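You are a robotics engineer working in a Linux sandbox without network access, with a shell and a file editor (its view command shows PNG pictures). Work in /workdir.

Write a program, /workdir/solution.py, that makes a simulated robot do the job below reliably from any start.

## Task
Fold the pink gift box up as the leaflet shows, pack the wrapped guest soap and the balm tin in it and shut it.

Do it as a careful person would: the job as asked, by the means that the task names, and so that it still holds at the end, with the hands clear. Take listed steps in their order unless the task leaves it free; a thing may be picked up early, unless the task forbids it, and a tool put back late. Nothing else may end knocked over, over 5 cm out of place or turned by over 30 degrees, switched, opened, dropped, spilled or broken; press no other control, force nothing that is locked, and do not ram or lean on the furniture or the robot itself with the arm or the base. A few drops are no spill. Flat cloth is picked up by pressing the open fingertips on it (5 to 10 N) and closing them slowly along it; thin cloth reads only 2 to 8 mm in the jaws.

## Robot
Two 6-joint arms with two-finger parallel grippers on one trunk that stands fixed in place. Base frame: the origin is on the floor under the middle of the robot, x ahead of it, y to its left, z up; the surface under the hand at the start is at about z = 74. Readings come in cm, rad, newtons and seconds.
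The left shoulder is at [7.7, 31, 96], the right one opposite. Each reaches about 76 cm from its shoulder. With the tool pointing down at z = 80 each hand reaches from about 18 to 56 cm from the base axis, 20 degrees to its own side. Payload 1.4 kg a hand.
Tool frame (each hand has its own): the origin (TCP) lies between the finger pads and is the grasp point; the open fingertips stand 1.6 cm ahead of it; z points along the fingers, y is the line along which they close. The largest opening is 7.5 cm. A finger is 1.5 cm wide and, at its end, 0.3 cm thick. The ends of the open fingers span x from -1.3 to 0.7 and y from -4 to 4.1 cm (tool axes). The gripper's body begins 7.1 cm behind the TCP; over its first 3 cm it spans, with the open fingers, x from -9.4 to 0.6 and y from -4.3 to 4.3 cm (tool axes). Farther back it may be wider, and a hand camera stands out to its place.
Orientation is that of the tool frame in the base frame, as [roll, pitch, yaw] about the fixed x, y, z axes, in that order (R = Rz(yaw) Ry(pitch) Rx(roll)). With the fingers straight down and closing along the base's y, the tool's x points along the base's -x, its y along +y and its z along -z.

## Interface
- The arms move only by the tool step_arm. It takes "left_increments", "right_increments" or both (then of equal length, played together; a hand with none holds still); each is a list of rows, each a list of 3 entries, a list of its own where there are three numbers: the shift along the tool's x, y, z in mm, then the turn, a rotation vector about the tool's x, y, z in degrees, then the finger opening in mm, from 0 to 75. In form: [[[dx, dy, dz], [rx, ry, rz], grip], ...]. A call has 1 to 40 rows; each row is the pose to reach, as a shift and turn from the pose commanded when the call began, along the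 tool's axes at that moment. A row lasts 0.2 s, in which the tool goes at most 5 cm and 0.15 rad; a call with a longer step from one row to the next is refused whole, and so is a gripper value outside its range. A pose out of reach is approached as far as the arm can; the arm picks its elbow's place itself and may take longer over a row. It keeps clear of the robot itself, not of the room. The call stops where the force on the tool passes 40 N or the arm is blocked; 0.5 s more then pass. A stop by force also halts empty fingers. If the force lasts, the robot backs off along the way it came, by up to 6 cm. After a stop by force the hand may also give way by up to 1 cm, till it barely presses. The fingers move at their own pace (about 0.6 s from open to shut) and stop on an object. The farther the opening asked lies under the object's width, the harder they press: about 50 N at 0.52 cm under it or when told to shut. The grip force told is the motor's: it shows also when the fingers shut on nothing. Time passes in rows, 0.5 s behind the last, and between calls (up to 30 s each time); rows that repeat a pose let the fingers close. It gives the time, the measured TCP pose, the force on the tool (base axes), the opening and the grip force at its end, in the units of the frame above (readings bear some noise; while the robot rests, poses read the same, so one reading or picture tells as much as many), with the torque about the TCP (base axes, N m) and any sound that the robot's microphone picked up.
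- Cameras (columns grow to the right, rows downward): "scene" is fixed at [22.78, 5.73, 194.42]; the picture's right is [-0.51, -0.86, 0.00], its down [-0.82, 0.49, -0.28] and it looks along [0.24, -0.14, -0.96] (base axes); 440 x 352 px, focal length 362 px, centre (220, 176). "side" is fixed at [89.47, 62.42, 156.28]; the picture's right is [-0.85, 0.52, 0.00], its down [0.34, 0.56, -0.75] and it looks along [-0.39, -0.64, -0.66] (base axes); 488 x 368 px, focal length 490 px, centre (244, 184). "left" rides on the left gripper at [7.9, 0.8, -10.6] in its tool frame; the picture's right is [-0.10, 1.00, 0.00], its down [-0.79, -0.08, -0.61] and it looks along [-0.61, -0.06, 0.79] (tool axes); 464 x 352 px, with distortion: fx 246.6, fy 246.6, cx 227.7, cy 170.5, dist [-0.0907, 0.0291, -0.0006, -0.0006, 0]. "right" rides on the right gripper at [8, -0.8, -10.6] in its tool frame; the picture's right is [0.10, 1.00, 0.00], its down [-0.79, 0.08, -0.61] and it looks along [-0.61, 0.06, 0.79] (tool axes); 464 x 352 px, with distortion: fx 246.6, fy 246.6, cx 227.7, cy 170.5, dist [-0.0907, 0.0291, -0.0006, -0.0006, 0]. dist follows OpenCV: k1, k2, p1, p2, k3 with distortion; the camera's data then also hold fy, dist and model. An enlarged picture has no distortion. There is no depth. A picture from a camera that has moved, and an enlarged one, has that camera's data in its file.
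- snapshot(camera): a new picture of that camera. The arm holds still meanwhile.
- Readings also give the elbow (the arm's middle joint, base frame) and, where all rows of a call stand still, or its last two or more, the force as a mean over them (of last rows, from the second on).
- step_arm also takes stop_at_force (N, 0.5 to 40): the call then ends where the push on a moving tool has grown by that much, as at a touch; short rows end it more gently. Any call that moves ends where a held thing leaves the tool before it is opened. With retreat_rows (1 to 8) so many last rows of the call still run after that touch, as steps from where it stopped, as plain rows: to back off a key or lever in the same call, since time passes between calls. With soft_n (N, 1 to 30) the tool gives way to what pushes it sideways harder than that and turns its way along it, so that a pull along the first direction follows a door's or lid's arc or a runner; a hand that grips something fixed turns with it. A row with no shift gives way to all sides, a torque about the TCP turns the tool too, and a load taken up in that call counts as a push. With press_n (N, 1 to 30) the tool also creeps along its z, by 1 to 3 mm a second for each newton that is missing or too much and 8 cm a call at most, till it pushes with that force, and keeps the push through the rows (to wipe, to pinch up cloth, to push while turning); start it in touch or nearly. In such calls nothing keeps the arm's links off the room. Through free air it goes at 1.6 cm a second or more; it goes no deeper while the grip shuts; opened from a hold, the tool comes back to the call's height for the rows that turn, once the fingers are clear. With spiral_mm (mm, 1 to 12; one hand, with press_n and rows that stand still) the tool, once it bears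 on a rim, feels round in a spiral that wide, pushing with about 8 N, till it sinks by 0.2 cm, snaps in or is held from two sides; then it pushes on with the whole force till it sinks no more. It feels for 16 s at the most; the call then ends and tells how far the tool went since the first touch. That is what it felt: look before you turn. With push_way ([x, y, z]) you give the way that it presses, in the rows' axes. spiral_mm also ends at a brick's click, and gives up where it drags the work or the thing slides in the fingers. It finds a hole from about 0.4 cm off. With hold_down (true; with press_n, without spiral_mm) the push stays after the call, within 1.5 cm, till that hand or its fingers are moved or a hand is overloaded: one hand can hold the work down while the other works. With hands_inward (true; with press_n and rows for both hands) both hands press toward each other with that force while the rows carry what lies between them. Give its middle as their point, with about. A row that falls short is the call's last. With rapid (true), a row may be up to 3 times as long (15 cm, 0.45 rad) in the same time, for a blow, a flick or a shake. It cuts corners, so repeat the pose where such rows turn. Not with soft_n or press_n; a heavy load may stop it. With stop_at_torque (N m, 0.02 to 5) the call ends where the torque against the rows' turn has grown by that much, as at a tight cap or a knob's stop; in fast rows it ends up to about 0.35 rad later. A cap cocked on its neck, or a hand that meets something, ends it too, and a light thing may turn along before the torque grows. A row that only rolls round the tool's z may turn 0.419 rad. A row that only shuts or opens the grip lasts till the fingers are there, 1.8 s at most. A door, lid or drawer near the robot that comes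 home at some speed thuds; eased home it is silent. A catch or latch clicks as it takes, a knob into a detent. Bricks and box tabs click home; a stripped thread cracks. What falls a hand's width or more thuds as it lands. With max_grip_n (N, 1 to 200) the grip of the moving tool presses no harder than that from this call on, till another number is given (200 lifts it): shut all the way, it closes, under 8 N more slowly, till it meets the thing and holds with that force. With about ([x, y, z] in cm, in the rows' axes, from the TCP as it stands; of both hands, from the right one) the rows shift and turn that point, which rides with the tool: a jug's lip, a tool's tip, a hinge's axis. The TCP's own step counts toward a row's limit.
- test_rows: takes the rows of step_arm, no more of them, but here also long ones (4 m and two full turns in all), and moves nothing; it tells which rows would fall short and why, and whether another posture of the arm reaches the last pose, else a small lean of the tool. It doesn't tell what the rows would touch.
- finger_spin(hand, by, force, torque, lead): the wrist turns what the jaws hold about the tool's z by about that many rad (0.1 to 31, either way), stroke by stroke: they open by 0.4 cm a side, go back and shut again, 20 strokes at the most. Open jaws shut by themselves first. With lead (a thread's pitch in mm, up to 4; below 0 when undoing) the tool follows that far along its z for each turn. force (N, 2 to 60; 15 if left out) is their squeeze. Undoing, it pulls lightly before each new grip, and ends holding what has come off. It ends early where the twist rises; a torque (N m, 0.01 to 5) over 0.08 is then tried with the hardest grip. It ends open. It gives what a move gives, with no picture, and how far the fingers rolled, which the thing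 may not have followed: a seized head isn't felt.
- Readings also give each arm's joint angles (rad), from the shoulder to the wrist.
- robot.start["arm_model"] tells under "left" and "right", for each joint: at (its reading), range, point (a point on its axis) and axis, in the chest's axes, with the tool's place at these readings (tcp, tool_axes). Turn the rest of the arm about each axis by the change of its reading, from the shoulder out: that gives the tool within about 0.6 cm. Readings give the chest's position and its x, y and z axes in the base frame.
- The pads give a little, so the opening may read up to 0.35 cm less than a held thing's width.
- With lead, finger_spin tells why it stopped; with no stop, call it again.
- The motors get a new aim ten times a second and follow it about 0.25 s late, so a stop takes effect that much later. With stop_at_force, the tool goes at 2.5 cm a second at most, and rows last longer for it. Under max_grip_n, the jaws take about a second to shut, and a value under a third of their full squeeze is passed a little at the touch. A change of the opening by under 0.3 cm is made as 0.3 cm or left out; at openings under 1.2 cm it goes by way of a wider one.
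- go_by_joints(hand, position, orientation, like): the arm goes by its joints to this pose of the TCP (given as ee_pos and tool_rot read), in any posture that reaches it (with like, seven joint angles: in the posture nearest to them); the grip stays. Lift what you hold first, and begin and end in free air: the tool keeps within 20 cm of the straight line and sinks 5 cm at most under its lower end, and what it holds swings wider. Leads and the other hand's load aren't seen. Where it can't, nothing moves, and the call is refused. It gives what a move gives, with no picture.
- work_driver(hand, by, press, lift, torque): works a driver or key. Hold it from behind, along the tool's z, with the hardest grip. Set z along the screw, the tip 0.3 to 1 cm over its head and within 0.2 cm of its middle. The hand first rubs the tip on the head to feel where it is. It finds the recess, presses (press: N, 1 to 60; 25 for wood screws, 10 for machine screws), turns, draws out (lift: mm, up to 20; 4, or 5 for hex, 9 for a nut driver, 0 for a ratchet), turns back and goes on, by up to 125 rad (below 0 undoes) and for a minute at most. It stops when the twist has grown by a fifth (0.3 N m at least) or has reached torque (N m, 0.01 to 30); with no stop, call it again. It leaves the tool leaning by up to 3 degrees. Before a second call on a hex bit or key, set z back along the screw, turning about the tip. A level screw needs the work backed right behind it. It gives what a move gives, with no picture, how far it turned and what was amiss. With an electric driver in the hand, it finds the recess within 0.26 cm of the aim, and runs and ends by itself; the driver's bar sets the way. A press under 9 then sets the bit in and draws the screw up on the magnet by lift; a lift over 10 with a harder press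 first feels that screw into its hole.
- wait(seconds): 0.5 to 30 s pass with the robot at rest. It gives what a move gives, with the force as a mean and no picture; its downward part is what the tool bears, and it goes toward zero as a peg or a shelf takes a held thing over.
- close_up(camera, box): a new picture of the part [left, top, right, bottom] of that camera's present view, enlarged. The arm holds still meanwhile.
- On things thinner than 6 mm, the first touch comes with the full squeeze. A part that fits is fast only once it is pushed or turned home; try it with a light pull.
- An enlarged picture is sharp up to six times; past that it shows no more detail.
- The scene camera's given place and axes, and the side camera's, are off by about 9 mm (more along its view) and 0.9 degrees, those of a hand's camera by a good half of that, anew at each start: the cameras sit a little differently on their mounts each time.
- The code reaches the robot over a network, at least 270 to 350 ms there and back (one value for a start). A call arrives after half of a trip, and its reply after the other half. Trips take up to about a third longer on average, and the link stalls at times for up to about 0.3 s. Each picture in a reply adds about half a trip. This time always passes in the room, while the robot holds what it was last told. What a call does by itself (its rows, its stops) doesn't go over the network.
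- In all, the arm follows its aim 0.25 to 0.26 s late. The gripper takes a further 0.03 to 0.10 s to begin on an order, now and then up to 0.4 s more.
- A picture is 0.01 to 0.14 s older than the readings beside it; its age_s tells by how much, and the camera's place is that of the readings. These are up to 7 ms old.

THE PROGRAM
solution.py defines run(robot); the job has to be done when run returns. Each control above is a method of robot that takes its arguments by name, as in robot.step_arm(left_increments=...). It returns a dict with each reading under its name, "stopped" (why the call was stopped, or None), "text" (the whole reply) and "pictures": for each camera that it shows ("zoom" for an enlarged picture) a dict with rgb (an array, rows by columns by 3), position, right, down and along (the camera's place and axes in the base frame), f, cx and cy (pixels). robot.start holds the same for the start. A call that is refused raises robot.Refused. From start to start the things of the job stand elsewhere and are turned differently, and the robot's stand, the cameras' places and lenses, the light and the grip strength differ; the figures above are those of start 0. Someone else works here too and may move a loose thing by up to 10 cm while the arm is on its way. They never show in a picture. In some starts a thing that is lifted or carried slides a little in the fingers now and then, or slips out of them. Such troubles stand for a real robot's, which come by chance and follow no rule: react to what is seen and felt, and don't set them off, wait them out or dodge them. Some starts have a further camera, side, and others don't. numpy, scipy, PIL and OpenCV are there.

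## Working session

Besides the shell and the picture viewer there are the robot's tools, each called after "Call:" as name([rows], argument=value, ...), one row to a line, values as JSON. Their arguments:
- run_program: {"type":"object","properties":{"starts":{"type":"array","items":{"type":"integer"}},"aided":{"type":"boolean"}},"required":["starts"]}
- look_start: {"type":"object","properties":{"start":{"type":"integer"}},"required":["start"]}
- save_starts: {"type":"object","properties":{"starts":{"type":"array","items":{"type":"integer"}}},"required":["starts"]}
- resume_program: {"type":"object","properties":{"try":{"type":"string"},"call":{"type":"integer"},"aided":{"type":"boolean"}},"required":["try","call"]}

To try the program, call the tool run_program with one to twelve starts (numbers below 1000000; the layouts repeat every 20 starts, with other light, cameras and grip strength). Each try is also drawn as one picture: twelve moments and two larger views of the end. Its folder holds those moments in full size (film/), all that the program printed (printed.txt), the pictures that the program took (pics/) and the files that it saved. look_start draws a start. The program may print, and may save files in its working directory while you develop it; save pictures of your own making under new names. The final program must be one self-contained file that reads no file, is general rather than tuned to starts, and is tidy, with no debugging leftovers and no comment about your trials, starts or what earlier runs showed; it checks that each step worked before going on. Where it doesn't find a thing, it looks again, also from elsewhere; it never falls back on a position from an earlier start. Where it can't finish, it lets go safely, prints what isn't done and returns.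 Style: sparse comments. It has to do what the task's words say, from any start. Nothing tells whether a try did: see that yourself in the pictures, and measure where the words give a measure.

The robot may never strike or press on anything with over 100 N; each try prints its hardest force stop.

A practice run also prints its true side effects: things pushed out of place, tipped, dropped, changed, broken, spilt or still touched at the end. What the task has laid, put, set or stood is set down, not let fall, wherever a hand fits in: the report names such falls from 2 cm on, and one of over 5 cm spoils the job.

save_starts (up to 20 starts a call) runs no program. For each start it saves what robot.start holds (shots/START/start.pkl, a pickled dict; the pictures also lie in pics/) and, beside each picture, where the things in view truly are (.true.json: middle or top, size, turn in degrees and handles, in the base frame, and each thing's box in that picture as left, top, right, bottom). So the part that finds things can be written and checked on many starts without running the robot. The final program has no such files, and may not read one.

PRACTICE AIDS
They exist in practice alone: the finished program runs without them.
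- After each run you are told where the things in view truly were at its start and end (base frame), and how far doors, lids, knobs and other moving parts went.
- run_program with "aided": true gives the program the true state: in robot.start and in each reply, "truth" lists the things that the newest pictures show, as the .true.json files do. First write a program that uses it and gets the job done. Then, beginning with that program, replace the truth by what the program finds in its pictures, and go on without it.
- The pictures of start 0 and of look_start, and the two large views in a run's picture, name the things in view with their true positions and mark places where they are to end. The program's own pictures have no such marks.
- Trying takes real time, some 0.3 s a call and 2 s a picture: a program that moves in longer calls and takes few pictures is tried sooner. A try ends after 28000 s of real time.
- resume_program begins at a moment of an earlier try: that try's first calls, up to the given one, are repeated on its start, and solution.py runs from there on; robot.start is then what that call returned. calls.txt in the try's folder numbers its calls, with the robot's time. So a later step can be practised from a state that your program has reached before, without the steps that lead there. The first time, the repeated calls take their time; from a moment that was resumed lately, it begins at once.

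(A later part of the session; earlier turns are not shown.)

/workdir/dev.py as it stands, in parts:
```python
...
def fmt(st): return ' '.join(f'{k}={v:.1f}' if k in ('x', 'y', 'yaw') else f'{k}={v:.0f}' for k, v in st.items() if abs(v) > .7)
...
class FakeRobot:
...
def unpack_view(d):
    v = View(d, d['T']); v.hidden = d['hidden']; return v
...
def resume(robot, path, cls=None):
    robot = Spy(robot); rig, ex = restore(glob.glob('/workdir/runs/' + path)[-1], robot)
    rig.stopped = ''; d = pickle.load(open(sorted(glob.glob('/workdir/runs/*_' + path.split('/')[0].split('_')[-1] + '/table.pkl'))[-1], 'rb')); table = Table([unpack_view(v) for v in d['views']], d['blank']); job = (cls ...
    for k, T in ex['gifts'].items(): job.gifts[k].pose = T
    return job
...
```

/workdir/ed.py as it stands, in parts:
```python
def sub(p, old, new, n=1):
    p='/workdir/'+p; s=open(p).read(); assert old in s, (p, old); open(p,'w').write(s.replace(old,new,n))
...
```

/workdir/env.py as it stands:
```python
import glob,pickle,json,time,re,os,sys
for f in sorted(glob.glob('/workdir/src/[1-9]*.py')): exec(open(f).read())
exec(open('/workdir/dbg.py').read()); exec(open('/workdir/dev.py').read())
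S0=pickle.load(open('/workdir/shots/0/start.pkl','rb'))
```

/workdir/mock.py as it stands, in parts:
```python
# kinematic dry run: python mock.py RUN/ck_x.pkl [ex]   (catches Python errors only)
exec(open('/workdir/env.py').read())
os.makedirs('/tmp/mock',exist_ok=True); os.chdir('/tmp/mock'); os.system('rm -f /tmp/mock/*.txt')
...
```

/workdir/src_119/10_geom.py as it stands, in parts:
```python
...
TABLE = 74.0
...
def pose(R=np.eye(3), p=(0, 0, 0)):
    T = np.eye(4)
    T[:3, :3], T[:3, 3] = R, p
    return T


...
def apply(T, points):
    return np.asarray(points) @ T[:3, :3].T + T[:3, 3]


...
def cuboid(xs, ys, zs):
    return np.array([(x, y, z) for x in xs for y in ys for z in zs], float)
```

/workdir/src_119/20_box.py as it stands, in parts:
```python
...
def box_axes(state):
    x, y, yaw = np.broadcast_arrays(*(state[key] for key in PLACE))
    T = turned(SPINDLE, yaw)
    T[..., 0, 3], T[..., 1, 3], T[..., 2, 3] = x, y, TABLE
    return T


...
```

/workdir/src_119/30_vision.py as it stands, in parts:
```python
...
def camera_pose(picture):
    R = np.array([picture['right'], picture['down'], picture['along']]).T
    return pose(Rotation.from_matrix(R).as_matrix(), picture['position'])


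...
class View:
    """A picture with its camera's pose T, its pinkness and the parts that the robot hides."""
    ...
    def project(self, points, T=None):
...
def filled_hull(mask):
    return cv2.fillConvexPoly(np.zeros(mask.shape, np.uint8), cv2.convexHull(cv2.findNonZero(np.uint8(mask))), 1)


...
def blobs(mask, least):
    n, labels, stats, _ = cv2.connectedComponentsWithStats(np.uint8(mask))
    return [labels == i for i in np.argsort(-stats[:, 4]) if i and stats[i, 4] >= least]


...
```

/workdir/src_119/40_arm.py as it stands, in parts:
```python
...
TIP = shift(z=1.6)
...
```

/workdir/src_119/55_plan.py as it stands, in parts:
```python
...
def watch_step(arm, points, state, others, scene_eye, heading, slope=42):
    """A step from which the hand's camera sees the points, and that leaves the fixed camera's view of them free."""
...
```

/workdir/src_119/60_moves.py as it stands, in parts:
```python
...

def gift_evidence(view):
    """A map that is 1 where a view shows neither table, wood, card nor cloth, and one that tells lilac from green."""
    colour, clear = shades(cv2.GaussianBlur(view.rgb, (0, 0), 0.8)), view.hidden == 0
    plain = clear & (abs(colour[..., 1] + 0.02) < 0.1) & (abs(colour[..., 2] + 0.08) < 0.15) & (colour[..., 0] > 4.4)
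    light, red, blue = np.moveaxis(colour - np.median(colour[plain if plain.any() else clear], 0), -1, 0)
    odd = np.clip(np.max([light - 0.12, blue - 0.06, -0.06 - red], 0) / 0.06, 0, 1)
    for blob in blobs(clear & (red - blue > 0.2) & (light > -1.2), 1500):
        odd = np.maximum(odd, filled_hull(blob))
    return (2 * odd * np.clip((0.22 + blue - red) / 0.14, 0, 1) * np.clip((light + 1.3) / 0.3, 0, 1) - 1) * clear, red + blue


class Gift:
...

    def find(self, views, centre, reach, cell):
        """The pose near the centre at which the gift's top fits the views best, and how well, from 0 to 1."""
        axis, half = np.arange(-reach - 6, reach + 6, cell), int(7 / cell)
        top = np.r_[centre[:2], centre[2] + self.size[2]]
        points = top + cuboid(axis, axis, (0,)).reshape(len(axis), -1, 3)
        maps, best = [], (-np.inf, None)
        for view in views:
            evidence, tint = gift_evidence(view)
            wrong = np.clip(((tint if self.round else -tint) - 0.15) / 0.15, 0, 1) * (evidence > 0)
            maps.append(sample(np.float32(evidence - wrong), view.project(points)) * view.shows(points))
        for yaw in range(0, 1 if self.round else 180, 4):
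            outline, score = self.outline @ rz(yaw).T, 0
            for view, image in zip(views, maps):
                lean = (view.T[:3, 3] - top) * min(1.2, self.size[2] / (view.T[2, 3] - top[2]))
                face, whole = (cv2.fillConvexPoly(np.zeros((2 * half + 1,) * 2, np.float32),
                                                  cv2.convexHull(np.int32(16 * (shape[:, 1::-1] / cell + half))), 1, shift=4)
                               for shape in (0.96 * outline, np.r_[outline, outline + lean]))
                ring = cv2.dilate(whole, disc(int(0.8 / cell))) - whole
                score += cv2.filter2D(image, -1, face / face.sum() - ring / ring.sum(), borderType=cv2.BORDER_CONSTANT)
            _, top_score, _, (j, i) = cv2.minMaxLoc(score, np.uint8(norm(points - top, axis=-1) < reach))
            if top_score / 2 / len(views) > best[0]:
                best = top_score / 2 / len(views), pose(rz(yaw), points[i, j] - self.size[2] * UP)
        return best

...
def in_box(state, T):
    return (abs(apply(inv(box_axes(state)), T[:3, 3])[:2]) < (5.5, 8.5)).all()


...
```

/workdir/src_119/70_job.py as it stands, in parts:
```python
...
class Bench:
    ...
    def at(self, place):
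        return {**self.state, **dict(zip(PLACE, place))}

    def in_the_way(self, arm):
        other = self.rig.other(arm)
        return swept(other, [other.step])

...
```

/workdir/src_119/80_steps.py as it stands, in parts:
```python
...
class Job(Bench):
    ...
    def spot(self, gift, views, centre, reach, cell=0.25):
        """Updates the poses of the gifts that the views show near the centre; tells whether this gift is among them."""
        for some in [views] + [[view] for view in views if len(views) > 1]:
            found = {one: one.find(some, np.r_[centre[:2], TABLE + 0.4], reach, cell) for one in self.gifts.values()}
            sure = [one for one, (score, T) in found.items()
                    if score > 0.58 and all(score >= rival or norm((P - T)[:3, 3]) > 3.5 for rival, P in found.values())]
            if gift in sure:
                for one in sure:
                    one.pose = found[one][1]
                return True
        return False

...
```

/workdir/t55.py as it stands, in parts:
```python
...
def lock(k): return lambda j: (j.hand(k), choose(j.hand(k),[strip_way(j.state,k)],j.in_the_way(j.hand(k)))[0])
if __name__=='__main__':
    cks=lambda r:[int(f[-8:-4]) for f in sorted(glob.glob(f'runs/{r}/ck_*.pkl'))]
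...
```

View /tmp/m.png

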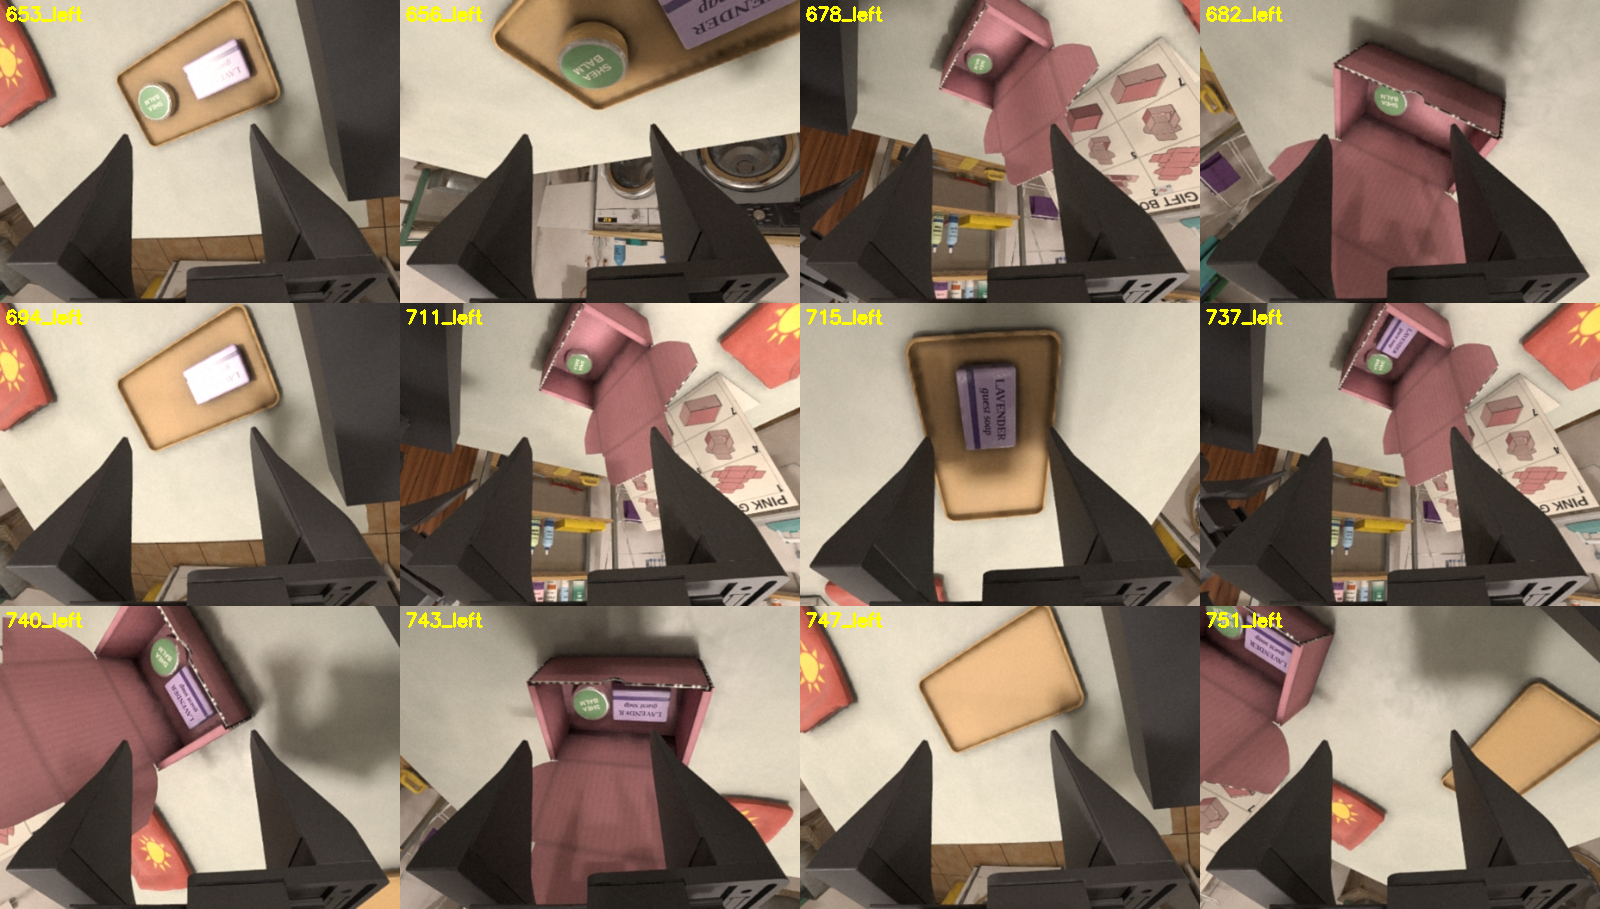

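```bash
cd /workdir && cat runs/119_start272/pics/743_left.json | cut -c1-900; echo; grep -n "class View" -A75 src/30_vision.py; grep -n "def look" -A10 src/50_rig.py | head -30; grep -n "^def shades" -A6 src/*.py
```

```text
{"position": [19.8, -3.81, 101.26], "right": [0.0825, 0.9809, -0.1758], "down": [0.7262, 0.0616, 0.6847], "along": [0.6825, -0.1841, -0.7073], "f": 246.6, "cx": 227.7, "cy": 170.5, "fy": 246.6, "dist": [-0.0907, 0.0291, -0.0006, -0.0006, 0], "model": "radial", "age_s": 0.086}

25:class View:
26-    """A picture with its camera's pose T, its pinkness and the parts that the robot hides."""
27-
28-    def __init__(self, picture, T):
29-        self.rgb, self.T = picture['rgb'], T
30-        self.h, self.w = self.rgb.shape[:2]
31-        self.f, self.dist = picture['f'], picture.get('dist')
32-        self.centre = np.array([picture['cx'], picture['cy']]) - 0.5
33-        self.mended, self.glare = unclipped(self.rgb)
34-        R, G, B = cv2.split(cv2.GaussianBlur(self.mended, (0, 0), 0.8) + 8)
35-        gate = np.clip((np.log(B / G) + 0.3) / 0.15, 0, 1) * np.clip((0.95 - np.log(R / G)) / 0.2, 0, 1)
36-        self.pink = np.maximum(R + B - 2 * G, 0) * gate
37-        self.card = (np.log(R / G) > 0.2) & (gate > 0.5) & (R > B) & (self.pink > 15)
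38-        self.hidden = np.zeros((self.h, self.w), np.uint8)
39-
40-    def depth(self, points):
41-        return (points - self.T[:3, 3]) @ self.T[:3, 2]
42-
43-    def project(self, points, T=None):
44-        T = self.T if T is None else T
45-        Q = (points - T[:3, 3]) @ T[:3, :3]
46-        x, y = (Q[..., i] / np.maximum(Q[..., 2], 0.5) for i in (0, 1))
47-        if self.dist is not None:
48-            k1, k2, p1, p2 = self.dist[:4]
49-            r2 = np.minimum(x * x + y * y, 2.5)
50-            k = 1 + k1 * r2 + k2 * r2 * r2
51-            x, y = (x * k + 2 * p1 * x * y + p2 * (r2 + 2 * x * x),
52-                    y * k + 2 * p2 * x * y + p1 * (r2 + 2 * y * y))
53-        return np.stack([x, y], -1) * self.f + self.centre
54-
55-    def shows(self, points, border=3):
56-        px = self.project(points)
57-        ok = (self.depth(points) > 3) & (px > border).all(-1) & (px < np.array([self.w, self.h]) - border - 1).all(-1)
58-        ok[ok] = self.hidden[px[ok][:, 1].astype(int), px[ok][:, 0].astype(int)] == 0
59-        return ok
60-
61-    def on_plane(self, px, z):
62-        xy = (np.asarray(px, float).reshape(-1, 2) - self.centre) / self.f
63-        if self.dist is not None:
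64-            xy = cv2.undistortPoints(xy[:, None], np.eye(3), np.array(self.dist))[:, 0]
65-        rays = np.c_[xy, np.ones(len(xy))] @ self.T[:3, :3].T
66-        return self.T[:3, 3] + rays * ((z - self.T[2, 3]) / rays[:, 2])[:, None]
67-
68-    def hide(self, hulls, grow=4):
69-        for points in hulls:
70-            points = points[self.depth(points) > 1.5]
71-            if len(points) > 2:
72-                hull = cv2.convexHull(np.clip(self.project(points), -5000, 5000).astype(np.int32))
73-                cv2.fillConvexPoly(self.hidden, hull, 1)
74-                cv2.polylines(self.hidden, [hull], True, 1, 2 * grow)
75-
76-
77-class TableMap:
78-    """A grid over the table; rows run along x and columns along y."""
79-
80-    def __init__(self, cell, z=TABLE):
81-        self.cell, self.origin = cell, np.array([-15.0, -85.0])
82-        X, Y = np.meshgrid(np.arange(-15, 100, cell), np.arange(-85, 70, cell), indexing='ij')
83-        self.points = np.stack([X, Y, np.full_like(X, z)], -1)
84-
85-    def pixels(self, points):
86-        return ((np.asarray(points)[..., :2] - self.origin) / self.cell)[..., ::-1]
87-
88-    def draw(self, view, image):
89-        return sample(image, view.project(self.points))
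90-
91-
92-def find_blank(view, near=None):
93-    """The place of the flat blank that fits the card seen best, and how much of it shows as card."""
94-    grid = TableMap(0.6, TABLE + CARD)
95-    seen = view.shows(grid.points)
96-    evidence = (grid.draw(view, np.float32(2 * view.card + 0.9 * view.glare)) - 1) * seen
97-    allowed = np.ones_like(seen) if near is None else norm(grid.points[..., :2] - (near['x'], near['y']), axis=-1) < 8
98-    best = (-np.inf, None)
99-    for yaw in np.arange(-180, 180, 3) if near is None else near['yaw'] + np.arange(-10, 11, 2):
100-        shape = np.zeros((105, 105), np.float32)
151:    def look(self, arm):
152-        view = View(self.robot.snapshot(camera=arm.name)['pictures'][arm.name], arm.camera())
153-        view.hide(arm.hulls(own_view=True) + self.other(arm).hulls() + [BEAM])
154-        return view
155-
156:    def look_down(self, centre=None, size=50.0):
157-        """A view from the fixed camera, enlarged to that size around a point."""
158-        if centre is None:
159-            picture = self.robot.snapshot(camera=self.scene_name)['pictures'][self.scene_name]
160-        else:
161-            whole = View(self.scene_picture, self.scene_pose)
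162-            frame = np.array([whole.w, whole.h])
163-            half = frame / 2 * min(1, whole.f * size / whole.depth(centre) / whole.h)
164-            middle = np.clip(whole.project(np.asarray(centre)), half, frame - half)
165-            picture = self.robot.close_up(camera=self.scene_name, box=[*map(float, middle - half), *map(float, middle + half)])
166-            picture = picture['pictures']['zoom']
src/30_vision.py:227:def shades(rgb):
src/30_vision.py-228-    """Brightness, redness and blueness, as logarithms."""
src/30_vision.py-229-    R, G, B = cv2.split(np.log(np.float32(rgb) + 8))
src/30_vision.py-230-    return np.stack([G, R - G, B - G], -1)
src/30_vision.py-231-
src/30_vision.py-232-
src/30_vision.py-233-TOP, LOW, TALL, CLOTH = range(4)
```

```bash
cd /workdir && cat > /tmp/g.py <<'E'
exec(open('/workdir/env.py').read())
def load(n,d='runs/119_start272/pics/'):
    j=json.load(open(d+n+'.json')); j['rgb']=cv2.imread(d+n+'.png')[...,::-1].copy()
    for k in ('position','right','down','along'): j[k]=np.array(j[k])
    return View(j,camera_pose(j))
if __name__=='__main__':
  G=[Gift('tin',(5,5,1.8),(-.3,-3.9),range(0,360,20)),Gift('soap',(7,4.5,2),(-.3,2.9),(0,180))]
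  ims=[]
  for n in ['682_left','740_left','742_zoom','743_left','761_left','766_left','769_left','773_left']:
    v=load(n)
    r=[g.find([v],np.array([36,-7,TABLE+.4]),12,.25) for g in G]
    print(n,[(round(s,2),T[:2,3].round(1)) for s,T in r])
    e,t=gift_evidence(v)
    im=np.hstack([v.rgb[...,::-1],cv2.cvtColor(np.uint8(127*(e+1)),cv2.COLOR_GRAY2BGR)]); im=cv2.resize(im,(800,303)); cv2.putText(im,n,(5,20),0,.6,(0,255,255),2); ims.append(im)
  cv2.imwrite('/tmp/m.png',np.vstack([np.hstack(ims[i:i+2]) for i in range(0,8,2)]))
E
export OMP_NUM_THREADS=1 OPENBLAS_NUM_THREADS=1; python /tmp/g.py
```

```text
682_left [(0.62, array([ 36.5, -18.8])), (0.41, array([ 36. , -18.8]))]
740_left [(0.76, array([ 35. , -10.2])), (0.87, array([35. , -3.8]))]
742_zoom [(0.47, array([36.5, -9.8])), (0.82, array([36.5, -5.5]))]
743_left [(0.67, array([ 34.8, -10.8])), (0.87, array([35. , -3.8]))]
761_left [(0.52, array([44.2,  1.5])), (0.48, array([44.2,  1.5]))]
766_left [(0.0, array([41.8, -4.5])), (0.0, array([33.5,  4.2]))]
769_left [(0.44, array([45. ,  0.8])), (0.9, array([34.8, -4.5]))]
773_left [(0.15, array([26.8, -5.2])), (0.2, array([26.8, -5.8]))]
```

View /tmp/m.png

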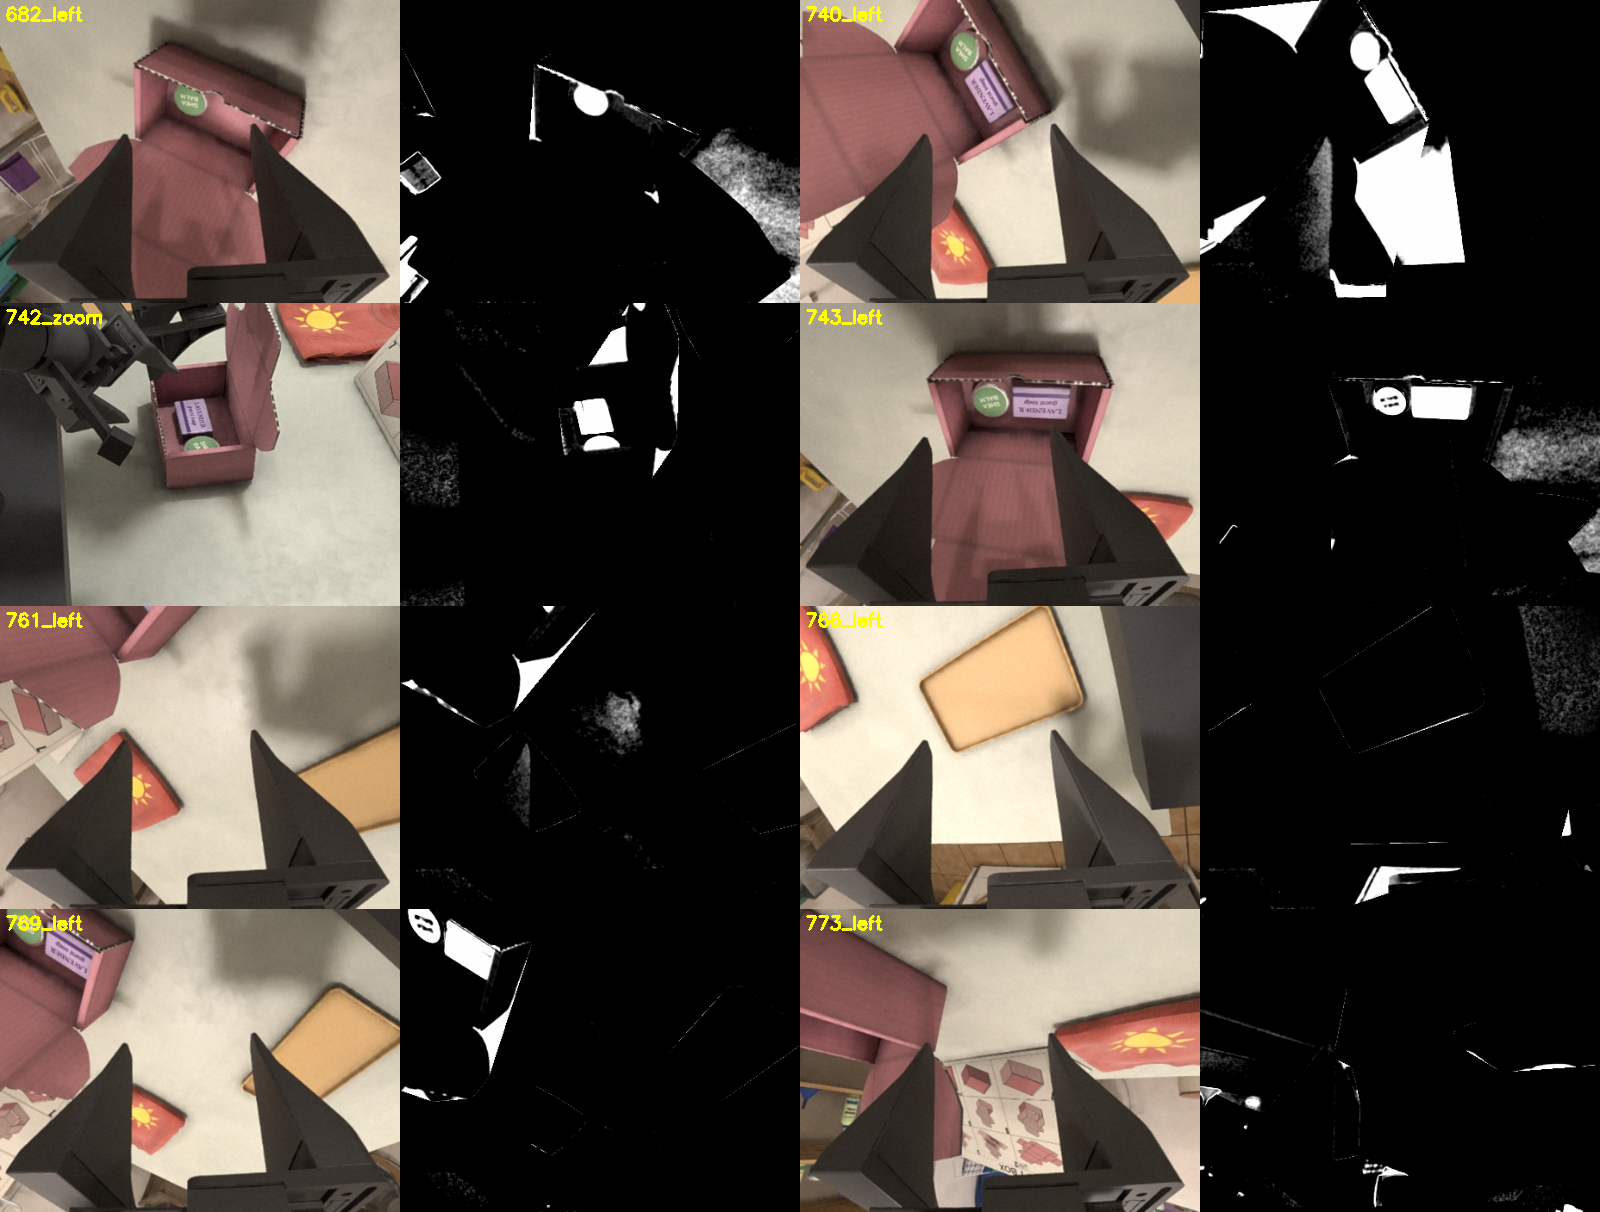

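```bash
cd /workdir && ls runs/*/gift_*.pkl | wc -l; ls runs/*/gift_*.pkl | cut -d/ -f2 | cut -d_ -f1 | sort -n | uniq -c | tr '\n' ' '; grep -n "^def blobs" -A8 src/*.py; grep -n "^def filled_hull" -A5 src/*.py; grep -n "filled_hull" src/*.py; grep -n "^def watch_step" -A16 src/55_plan.py; sed -n 1,40p src/20_box.py
```

```text
23
      4 081       8 082       3 086       3 088       1 091       4 116 src/30_vision.py:222:def blobs(mask, least):
src/30_vision.py-223-    n, labels, stats, _ = cv2.connectedComponentsWithStats(np.uint8(mask))
src/30_vision.py-224-    return [labels == i for i in np.argsort(-stats[:, 4]) if i and stats[i, 4] >= least]
src/30_vision.py-225-
src/30_vision.py-226-
src/30_vision.py-227-def shades(rgb):
src/30_vision.py-228-    """Brightness, redness and blueness, as logarithms."""
src/30_vision.py-229-    R, G, B = cv2.split(np.log(np.float32(rgb) + 8))
src/30_vision.py-230-    return np.stack([G, R - G, B - G], -1)
src/30_vision.py:213:def filled_hull(mask):
src/30_vision.py-214-    return cv2.fillConvexPoly(np.zeros(mask.shape, np.uint8), cv2.convexHull(cv2.findNonZero(np.uint8(mask))), 1)
src/30_vision.py-215-
src/30_vision.py-216-
src/30_vision.py-217-def filled_oblong(mask):
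src/30_vision.py-218-    corners = cv2.boxPoints(cv2.minAreaRect(cv2.findNonZero(np.uint8(mask))))
src/30_vision.py:213:def filled_hull(mask):
src/30_vision.py:259:        top = filled_hull(bare | (norm(grid.points - box_axes(blank)[:3, 3], axis=-1) < 11))
src/30_vision.py:265:        self.trays = [grid.points[filled_hull(blob) > 0].mean(0) for blob in trays]
src/30_vision.py:272:                tall |= cv2.dilate(filled_hull(blob), disc(1))
src/60_moves.py:325:        odd = np.maximum(odd, filled_hull(blob))
186:def watch_step(arm, points, state, others, scene_eye, heading, slope=42):
187-    """A step from which the hand's camera sees the points, and that leaves the fixed camera's view of them free."""
188-    centre = (points.min(0) + points.max(0)) / 2
189-    ideal = 15 + 1.25 * norm(points - centre, axis=1).max()
190-    eye = inv(TIP) @ arm.mount
191-    sight = eye[:3, :3] @ (0, -sin(14), cos(14))
192-    miss = np.degrees(np.arccos(np.clip(TURNS @ sight @ (rz(heading) @ ry(slope))[:, 0], -1, 1)))
193-    near, distances = np.argsort(miss)[:500], ideal * np.array([0.8, 1, 1.2])
194-    poses = np.concatenate([any_turn(centre)[near] @ shift(*-(eye[:3, 3] + d * sight)) for d in distances])
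195-    cost = np.tile((miss[near] / 35) ** 2, 3) + np.repeat([0.2, 0, 0.15], len(near))
196-    keep = np.argsort(cost + 10 * np.maximum(0, 0.2 - arm.joints(poses)[1]))[:300]
197-    poses, cost = poses[keep], cost[keep]
198-    hidden = hidden_share(arm, poses, points[::1 + len(points) // 24], scene_eye)
199-    return Step(poses[np.argmin(cost + 3 * hidden + 4 * strain(rooms(arm, poses, 7.5, [state], others, 4.0)))], 7.5)
200-
201-
# ---------------------------------------------------------------- the box
# Box axes: u toward the lid, v to the left, z up. A state holds the floor's
# x, y and yaw and, under each panel's name, the fold of its crease in degrees.

CARD = 0.3
SIDES = {1: 'L', -1: 'R'}
PLACE = ('x', 'y', 'yaw')


def side_of(name):
    return 1 if name[-1] == 'L' else -1


def make_panels():
    """Each panel's parent, a point on its crease, the crease's axis and its outline in the flat blank."""
    def flip(points, su, sv):
        return [(su * u, sv * v) for u, v in points]

    ear = [(5.95, 8.5), (5.95, 13.25), (6.4, 13.65), (10.7, 13.65), (12.15, 11.1), (12.25, 8.5)]
    wing = [(12.6, 7.7), (12.85, 8.8), (13.5, 10.1), (14.5, 11.4), (15.8, 12.55), (17.3, 13.55),
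            (20.5, 13.55), (22.5, 7.7)]
    outer = [(-5.78, 8.82), (5.78, 8.82), (5.78, 15.63), (-5.78, 15.63)]
    top = [(-5.35, 15.63), (5.35, 15.63), (5.35, 16.32), (-5.35, 16.32)]
    inner = [(-5.35, 16.32), (5.35, 16.32), (5.1, 23.0), (-5.1, 23.0)]
    corner = [(27.4 + 2 * sin(a), 5.3 + 2 * cos(a)) for a in (0, 30, 60, 90)]
    notch = [(-12.45 + 1.05 * sin(a), 1.05 * cos(a)) for a in (0, 45, 90, 135, 180)]
    panels = {
        'floor': (None, (0, 0), (1, 0), [(-5.65, -8.82), (5.65, -8.82), (5.65, 8.82), (-5.65, 8.82)]),
        'front': ('floor', (-5.65, 0), (0, 1), [(-5.65, -8.5), (-5.65, 8.5), (-12.45, 8.5), *notch, (-12.45, -8.5)]),
        'back': ('floor', (5.65, 0), (0, -1), [(5.65, -8.5), (5.65, 8.5), (12.45, 8.5), (12.45, -8.5)]),
        'lid': ('back', (12.45, 0), (0, -1), [(12.45, -7.75), (12.45, 7.75), (23.3, 7.75), (23.3, -7.75)]),
        'tuck': ('lid', (23.3, 0), (0, -1), [(23.3, -7.3), (23.3, 7.3), *corner, *flip(corner, 1, -1)[::-1]])}
    for k, side in SIDES.items():
        panels['front ear' + side] = ('front', (0, 8.5 * k), (k, 0), flip(ear, -1, k))
        panels['back ear' + side] = ('back', (0, 8.5 * k), (k, 0), flip(ear, 1, k))
        panels['wing' + side] = ('lid', (0, 7.7 * k), (k, 0), flip(wing, 1, k))
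        panels['outer' + side] = ('floor', (0, 8.82 * k), (k, 0), flip(outer, 1, k))
        panels['top' + side] = ('outer' + side, (0, 15.63 * k), (k, 0), flip(top, 1, k))
        panels['inner' + side] = ('top' + side, (0, 16.32 * k), (k, 0), flip(inner, 1, k))
    return panels
```

```bash
cd /workdir && python - <<'E'
from ed import *
sub('src/60_moves.py', '''def gift_evidence(view):
    """A map that is 1 where a view shows neither table, wood, card nor cloth, and one that tells lilac from green."""
''', '''def gift_evidence(view, state):
    """A map that is 1 where a view shows neither table, wood, card nor cloth, and one that tells lilac from green."""
''')
sub('src/60_moves.py', '''    for blob in blobs(clear & (red - blue > 0.2) & (light > -1.2), 1500):
        odd = np.maximum(odd, filled_hull(blob))
''', '''    mouth = view.project(apply(box_axes(state), cuboid((-5.3, 5.3), (-8, 8), (7,)))).clip(-2000, 2000)
    cv2.fillConvexPoly(odd, cv2.convexHull(np.int32(mouth)), 1)
    for wood in blobs(clear & (red - blue > 0.2) & (blue < -0.05) & (light > -1.2), 1500):
        odd = np.maximum(odd, filled_hull(wood))
''')
sub('src/60_moves.py', "    def find(self, views, centre, reach, cell):", "    def find(self, views, state, centre, reach, cell):")
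sub('src/60_moves.py', "evidence, tint = gift_evidence(view)", "evidence, tint = gift_evidence(view, state)")
sub('src/80_steps.py', "one.find(some, np.r_[centre[:2], TABLE + 0.4], reach, cell)", "one.find(some, self.state, np.r_[centre[:2], TABLE + 0.4], reach, cell)")
E
cat > /tmp/g2.py <<'E'
exec(open('/tmp/g.py').read().split("if __name__")[0])
ns=dict(globals()); exec(open('/workdir/src_119/60_moves.py').read(),ns)
mk=lambda C:[C('tin',(5,5,1.8),(-.3,-3.9),range(0,360,20)),C('soap',(7,4.5,2),(-.3,2.9),(0,180))]
G,O=mk(Gift),mk(ns['Gift'])
st=dict(x=35.2,y=-6.8,yaw=0)
ims=[]
for n in ['682_left','740_left','742_zoom','743_left','751_left','761_left','769_left','773_left']:
    v=load(n); s=dict(st) if n!='682_left' else dict(x=36,y=-15,yaw=0)
    c=np.array([36,-7,TABLE+.4])
    print(n,[(round(s,2),T[:2,3].round(1)) for s,T in [g.find([v],c,12,.25) for g in O]],'NEW',[(round(s,2),T[:2,3].round(1)) for s,T in [g.find([v],s,c,12,.25) for g in G]])
    e,t=gift_evidence(v,s)
    im=np.hstack([v.rgb[...,::-1],cv2.cvtColor(np.uint8(127*(e+1)),cv2.COLOR_GRAY2BGR)]); im=cv2.resize(im,(640,243)); cv2.putText(im,n,(5,20),0,.6,(0,255,255),2); ims.append(im)
cv2.imwrite('/tmp/m.png',np.vstack([np.hstack(ims[i:i+2]) for i in range(0,8,2)]))
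for f in sorted(glob.glob('runs/*/gift_*.pkl')):
    d=pickle.load(open(f,'rb')); i=d['name']!='tin'; T=d['gifts'].get(d['name'])
    if T is None: continue
    vs=[unpack_view(v) for v in d['views']]; c=np.r_[d['centre'][:2],TABLE+.4]; out=[]
    for some in [vs]+[[v] for v in vs if len(vs)>1]:
        a=O[i].find(some,c,8,.25); b=G[i].find(some,d['truth'],c,8,.25)
        out.append('%.2f/%.1f>%.2f/%.1f'%(a[0],norm((a[1]-T)[:2,3]),b[0],norm((b[1]-T)[:2,3])))
    print(f[5:],d['name'],'in' if in_box(d['truth'],T) else 'out','off%.0f'%norm(T[:2,3]-c[:2]),*out)
E
export OMP_NUM_THREADS=1 OPENBLAS_NUM_THREADS=1; time python /tmp/g2.py
```

```text
682_left [(0.62, array([ 36.5, -18.8])), (0.41, array([ 36. , -18.8]))] NEW [(0.63, array([ 36.5, -18.8])), (0.41, array([ 36.2, -18.8]))]
740_left [(0.76, array([ 35. , -10.2])), (0.87, array([35. , -3.8]))] NEW [(0.82, array([ 35. , -10.2])), (0.9, array([35. , -3.8]))]
742_zoom [(0.47, array([36.5, -9.8])), (0.82, array([36.5, -5.5]))] NEW [(0.39, array([36.5, -9.2])), (0.88, array([36.5, -5.5]))]
743_left [(0.67, array([ 34.8, -10.8])), (0.87, array([35. , -3.8]))] NEW [(0.85, array([ 34.8, -10.2])), (0.87, array([35. , -3.5]))]
751_left [(0.45, array([45. ,  0.8])), (0.88, array([34.8, -4.5]))] NEW [(0.51, array([ 34.5, -11. ])), (0.82, array([34.8, -4.5]))]
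761_left [(0.52, array([44.2,  1.5])), (0.48, array([44.2,  1.5]))] NEW [(0.15, array([35.8, -3.5])), (0.19, array([34.5, -2.5]))]
769_left [(0.44, array([45. ,  0.8])), (0.9, array([34.8, -4.5]))] NEW [(0.56, array([ 34.5, -10.8])), (0.84, array([34.8, -4.5]))]
773_left [(0.15, array([26.8, -5.2])), (0.2, array([26.8, -5.8]))] NEW [(0.15, array([26.8, -5.2])), (0.2, array([26.8, -5.8]))]Traceback (most recent call last):
  File "/tmp/g2.py", line 17, in <module>
    vs=[unpack_view(v) for v in d['views']]; c=np.r_[d['centre'][:2],TABLE+.4]; out=[]
                                                     ~^^^^^^^^^^
KeyError: 'centre'

real	0m2.474s
user	0m2.376s
sys	0m0.121s
```

View /tmp/m.png

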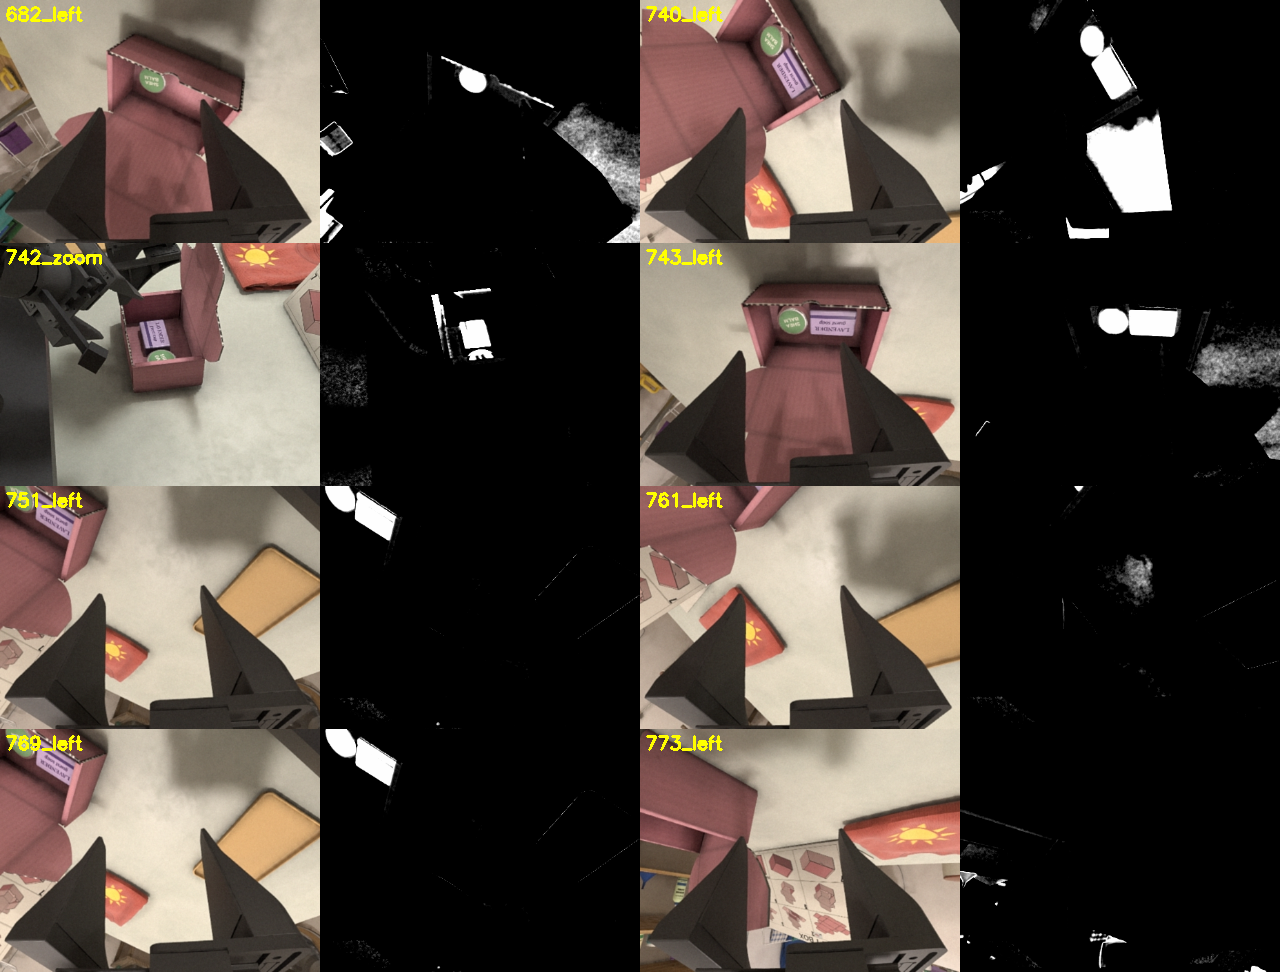

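```bash
cd /workdir && sed -i "s/c=np.r_\[d\['centre'\]\[:2\],TABLE+.4\]; out/c=np.r_[d.get('centre',T[:3,3])[:2],TABLE+.4]; out/" /tmp/g2.py; export OMP_NUM_THREADS=1 OPENBLAS_NUM_THREADS=1; time python /tmp/g2.py | tail -23; ls runs/116_start*/obs_* runs/116_start*/con_* | wc -l
```

```text
081_start0/gift_0574.pkl tin out off0 0.96/0.0>0.96/0.0 0.96/0.2>0.96/0.2 0.97/0.2>0.97/0.2
081_start0/gift_0580.pkl tin out off0 0.87/0.2>0.87/0.2
081_start0/gift_0599.pkl soap out off0 0.94/0.0>0.94/0.0 0.97/0.4>0.97/0.4 0.98/0.0>0.98/0.0
081_start0/gift_0604.pkl soap out off0 0.79/0.4>0.79/0.4
082_start1/gift_0686.pkl tin out off0 0.92/0.2>0.92/0.2 0.99/0.2>0.99/0.2 0.96/0.2>0.96/0.2
082_start1/gift_0689.pkl tin out off0 0.93/0.0>0.93/0.0
082_start1/gift_0708.pkl soap out off0 0.95/0.0>0.95/0.0 0.99/0.2>0.99/0.2 0.98/0.2>0.98/0.2
082_start1/gift_0714.pkl soap out off0 0.94/0.0>0.94/0.0
082_start3/gift_0767.pkl tin out off0 0.97/0.0>0.97/0.0 0.97/0.0>0.97/0.0 0.96/0.0>0.96/0.0
082_start3/gift_0788.pkl tin out off0 0.93/0.2>0.93/0.2
082_start3/gift_0807.pkl soap out off0 0.97/0.0>0.97/0.0 0.98/0.0>0.98/0.0 0.99/0.2>0.99/0.2
082_start3/gift_0810.pkl soap out off0 0.89/0.2>0.89/0.2
086_start4/gift_0719.pkl soap out off0 0.97/1.3>0.97/1.3
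086_start4/gift_0721.pkl soap out off1 0.83/1.1>0.83/1.1
086_start4/gift_0777.pkl soap out off0 0.84/1.0>0.84/1.0
088_start0/gift_0805.pkl tin out off0 0.82/0.6>0.82/0.6
088_start13/gift_0837.pkl soap out off15 0.46/20.8>0.17/8.9 0.58/19.5>0.32/9.1 0.60/23.2>0.18/19.4
088_start13/gift_0909.pkl soap out off14 0.62/11.0>0.62/11.0
091_start10/gift_0774.pkl soap out off1 0.93/0.7>0.93/0.7
116_start1212/gift_0727.pkl tin in off9 0.06/1.6>0.10/1.6 0.13/7.3>-0.00/13.1 0.26/1.5>0.33/1.5
116_start1212/gift_0734.pkl tin in off43 0.04/49.0>0.04/49.0 0.03/47.2>0.03/47.2 0.07/49.4>0.07/49.4
116_start1212/gift_0737.pkl tin in off24 0.28/21.7>0.03/30.8 0.55/21.7>0.02/18.8 0.06/30.6>0.06/30.6
116_start1212/gift_0740.pkl tin in off24 0.28/21.7>0.04/17.6 0.56/21.7>0.01/19.1 0.07/17.6>0.07/17.6
43
real	0m6.336s
user	0m6.234s
sys	0m0.170s
```

```bash
cd /workdir && cat > /tmp/g3.py <<'E'
exec(open('/workdir/env.py').read())
ims=[]
for f in ['116_start1212/gift_0727','088_start13/gift_0909']:
  d=pickle.load(open('runs/'+f+'.pkl','rb')); print(fmt(d['truth']), {k:(inv(box_axes(d['truth']))@T)[:3,3] for k,T in d['gifts'].items()})
  for v in d['views']:
    v=unpack_view(v); e,t=gift_evidence(v,d['truth']); print((inv(box_axes(d['truth']))@v.T)[:3,3])
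    ims.append(cv2.resize(np.hstack([v.rgb[...,::-1],cv2.cvtColor(np.uint8(127*(e+1)),cv2.COLOR_GRAY2BGR)]),(640,243)))
ims+=[0*ims[0]]*(4-len(ims))
cv2.imwrite('/tmp/m.png',np.vstack([np.hstack(ims[i:i+2]) for i in range(0,4,2)]))
E
export OMP_NUM_THREADS=1 OPENBLAS_NUM_THREADS=1; python /tmp/g3.py
```

```text
front=89 back=90 lid=-7 tuck=-1 front earL=90 back earL=90 outerL=90 topL=90 innerL=90 front earR=90 back earR=90 outerR=90 topR=91 innerR=88 x=35.5 y=-6.7 yaw=-1.8 {'soap': array([-0.15,  2.7 ,  0.3 ]), 'tin': array([-0.22, -4.11,  0.3 ])}
[-15.38 -69.4   66.  ]
[-18.15  -2.02  22.43]
front=90 back=90 lid=-6 front earL=90 back earL=90 wingL=1 outerL=90 topL=93 innerL=87 front earR=90 back earR=90 outerR=90 topR=90 innerR=90 x=30.7 y=-9.8 {'soap': array([-1.97, 24.24,  0.4 ]), 'tin': array([ 0.12, -4.2 ,  0.3 ])}
[ 1.22 11.28 18.67]
```

View /tmp/m.png

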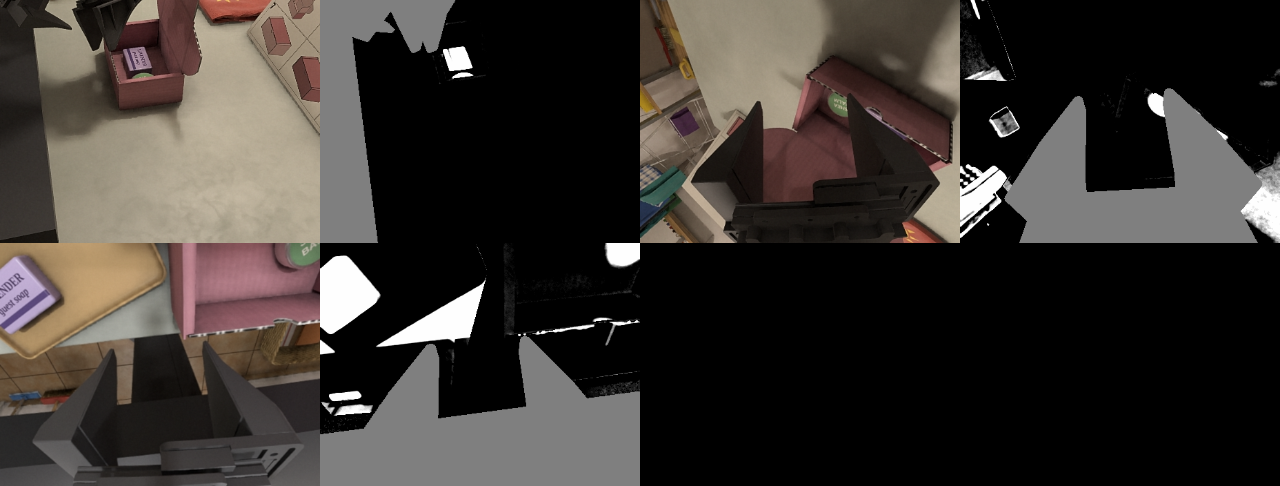

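```bash
cd /workdir && cat > /tmp/g4.py <<'E'
exec(open('/workdir/env.py').read())
for ck in ['116_start1212/ck_0720.pkl']+[f[5:] for f in [sorted(glob.glob('runs/%s/ck_*.pkl'%r))[-10] for r in ('116_start232','116_start1292')]]:
  job=resume(FakeRobot(S0),ck); arm=job.left; print(ck,fmt({k:job.state[k] for k in ('x','y','yaw','lid')}))
  for place in [(36,-6,0),(42,-12,-10),(31,-10,10)]:
    st={**job.at(place),'lid':-6,'tuck':0,'wingL':0,'wingR':0}; B=box_axes(st)
    for g in job.gifts.values():
      c=apply(B,(*g.berth,.3)); out=[]
      for h,sl,eye in [(-30,65,job.rig.scene_pose[:3,3]),(-60,75,None),(0,80,None),(-90,75,None)]:
        if eye is None: eye=c+(300,0,-100)
        s=watch_step(arm,c+cuboid((-9,9),(-9,9),(0,)),st,job.in_the_way(arm),eye,st['yaw']+h,sl)
        C=s.pose@inv(TIP)@arm.mount; e=(inv(B)@C)[:3,3]
        top=np.r_[g.berth,2.2]+cuboid(np.linspace(-2,2,7),np.linspace(-2,2,7),(0,)); hit=top+(e-top)*((7-2.2)/(e[2]-2.2))
        vis=np.mean((abs(hit[:,0])<5.5)&(abs(hit[:,1])<8.1))
        out.append('%s %.2f'%(e.round(0).astype(int),vis))
      print(' ',place,g.name,*out,sep=' | ')
E
export OMP_NUM_THREADS=1 OPENBLAS_NUM_THREADS=1; time python /tmp/g4.py; grep -n "self.watch(\|watch_step" src/*.py
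```

```text
116_start1212/ck_0720.pkl x=35.5 y=-6.7 yaw=-2.5 lid=-8
  | (36, -6, 0) | tin | [-17   0  26] 1.00 | [-10   7  34] 1.00 | [-10   0  36] 1.00 | [ 0 11 34] 1.00
  | (36, -6, 0) | soap | [-15  10  26] 1.00 | [-5 15 28] 1.00 | [-10   6  36] 1.00 | [ 0 15 29] 1.00
  | (42, -12, -10) | tin | [-12   5  34] 1.00 | [-2  8 29] 1.00 | [-11  -2  36] 1.00 | [-2  8 29] 1.00
  | (42, -12, -10) | soap | [-10  10  29] 1.00 | [-2 15 29] 1.00 | [-9  4 30] 1.00 | [-2 15 29] 1.00
  | (31, -10, 10) | tin | [-13   9  33] 1.00 | [-13   9  33] 1.00 | [-13   9  33] 1.00 | [ 2 14 32] 1.00
  | (31, -10, 10) | soap | [-12  12  34] 1.00 | [-8 15 34] 1.00 | [-9  8 36] 1.00 | [ 3 13 36] 1.00
116_start232/ck_0780.pkl x=36.0 y=-7.0 yaw=-2.1 lid=-8
  | (36, -6, 0) | tin | [-17   0  26] 1.00 | [ 0 11 34] 1.00 | [-10   0  36] 1.00 | [ 0 11 34] 1.00
  | (36, -6, 0) | soap | [-15  10  26] 1.00 | [-5 15 28] 1.00 | [-10   6  36] 1.00 | [ 0 15 29] 1.00
  | (42, -12, -10) | tin | [-12   5  34] 1.00 | [-12   5  34] 1.00 | [-11  -2  36] 1.00 | [-2 11 34] 1.00
  | (42, -12, -10) | soap | [-10  10  29] 1.00 | [-2 15 29] 1.00 | [-9  4 30] 1.00 | [-2 15 29] 1.00
  | (31, -10, 10) | tin | [-13   9  33] 1.00 | [-13   9  33] 1.00 | [-13   9  33] 1.00 | [ 2 14 32] 1.00
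  | (31, -10, 10) | soap | [-12  12  34] 1.00 | [-8 15 34] 1.00 | [-9  8 36] 1.00 | [ 3 13 36] 1.00
116_start1292/ck_0701.pkl x=35.5 y=-7.1 yaw=-2.6 lid=-8
  | (36, -6, 0) | tin | [-13  10  32] 1.00 | [ 0  8 29] 1.00 | [-10   0  36] 1.00 | [ 0  8 29] 1.00
  | (36, -6, 0) | soap | [-17  12  24] 0.86 | [-4 12 30] 1.00 | [-1  6 31] 1.00 | [-2  9 31] 1.00
  | (42, -12, -10) | tin | [-13  12  31] 1.00 | [-2  8 29] 1.00 | [-11  -2  36] 1.00 | [-2  8 29] 1.00
  | (42, -12, -10) | soap | [-11  16  26] 1.00 | [-3  9 31] 1.00 | [-3  9 31] 1.00 | [-3  9 31] 1.00
  | (31, -10, 10) | tin | [-11  12  32] 1.00 | [-12   5  34] 1.00 | [-17  -2  34] 1.00 | [ 2 14 32] 1.00
  | (31, -10, 10) | soap | [-8 15 34] 1.00 | [-7 16 27] 1.00 | [-9  8 36] 1.00 | [-3 16 28] 1.00
src/55_plan.py:186:def watch_step(arm, points, state, others, scene_eye, heading, slope=42):
src/70_job.py:106:                        self.watch(arm, points, -60 * arm.side)
src/70_job.py:117:        self.go(arm, watch_step(arm, points, self.state, self.in_the_way(arm), self.rig.scene_pose[:3, 3], heading, slope))
src/80_steps.py:280:            self.watch(self.left, centre + cuboid((-9, 9), (-9, 9), (0,)), self.state['yaw'] - 30 if inside else 0, 65)
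real	0m3.679s
user	0m3.610s
sys	0m0.071s
```

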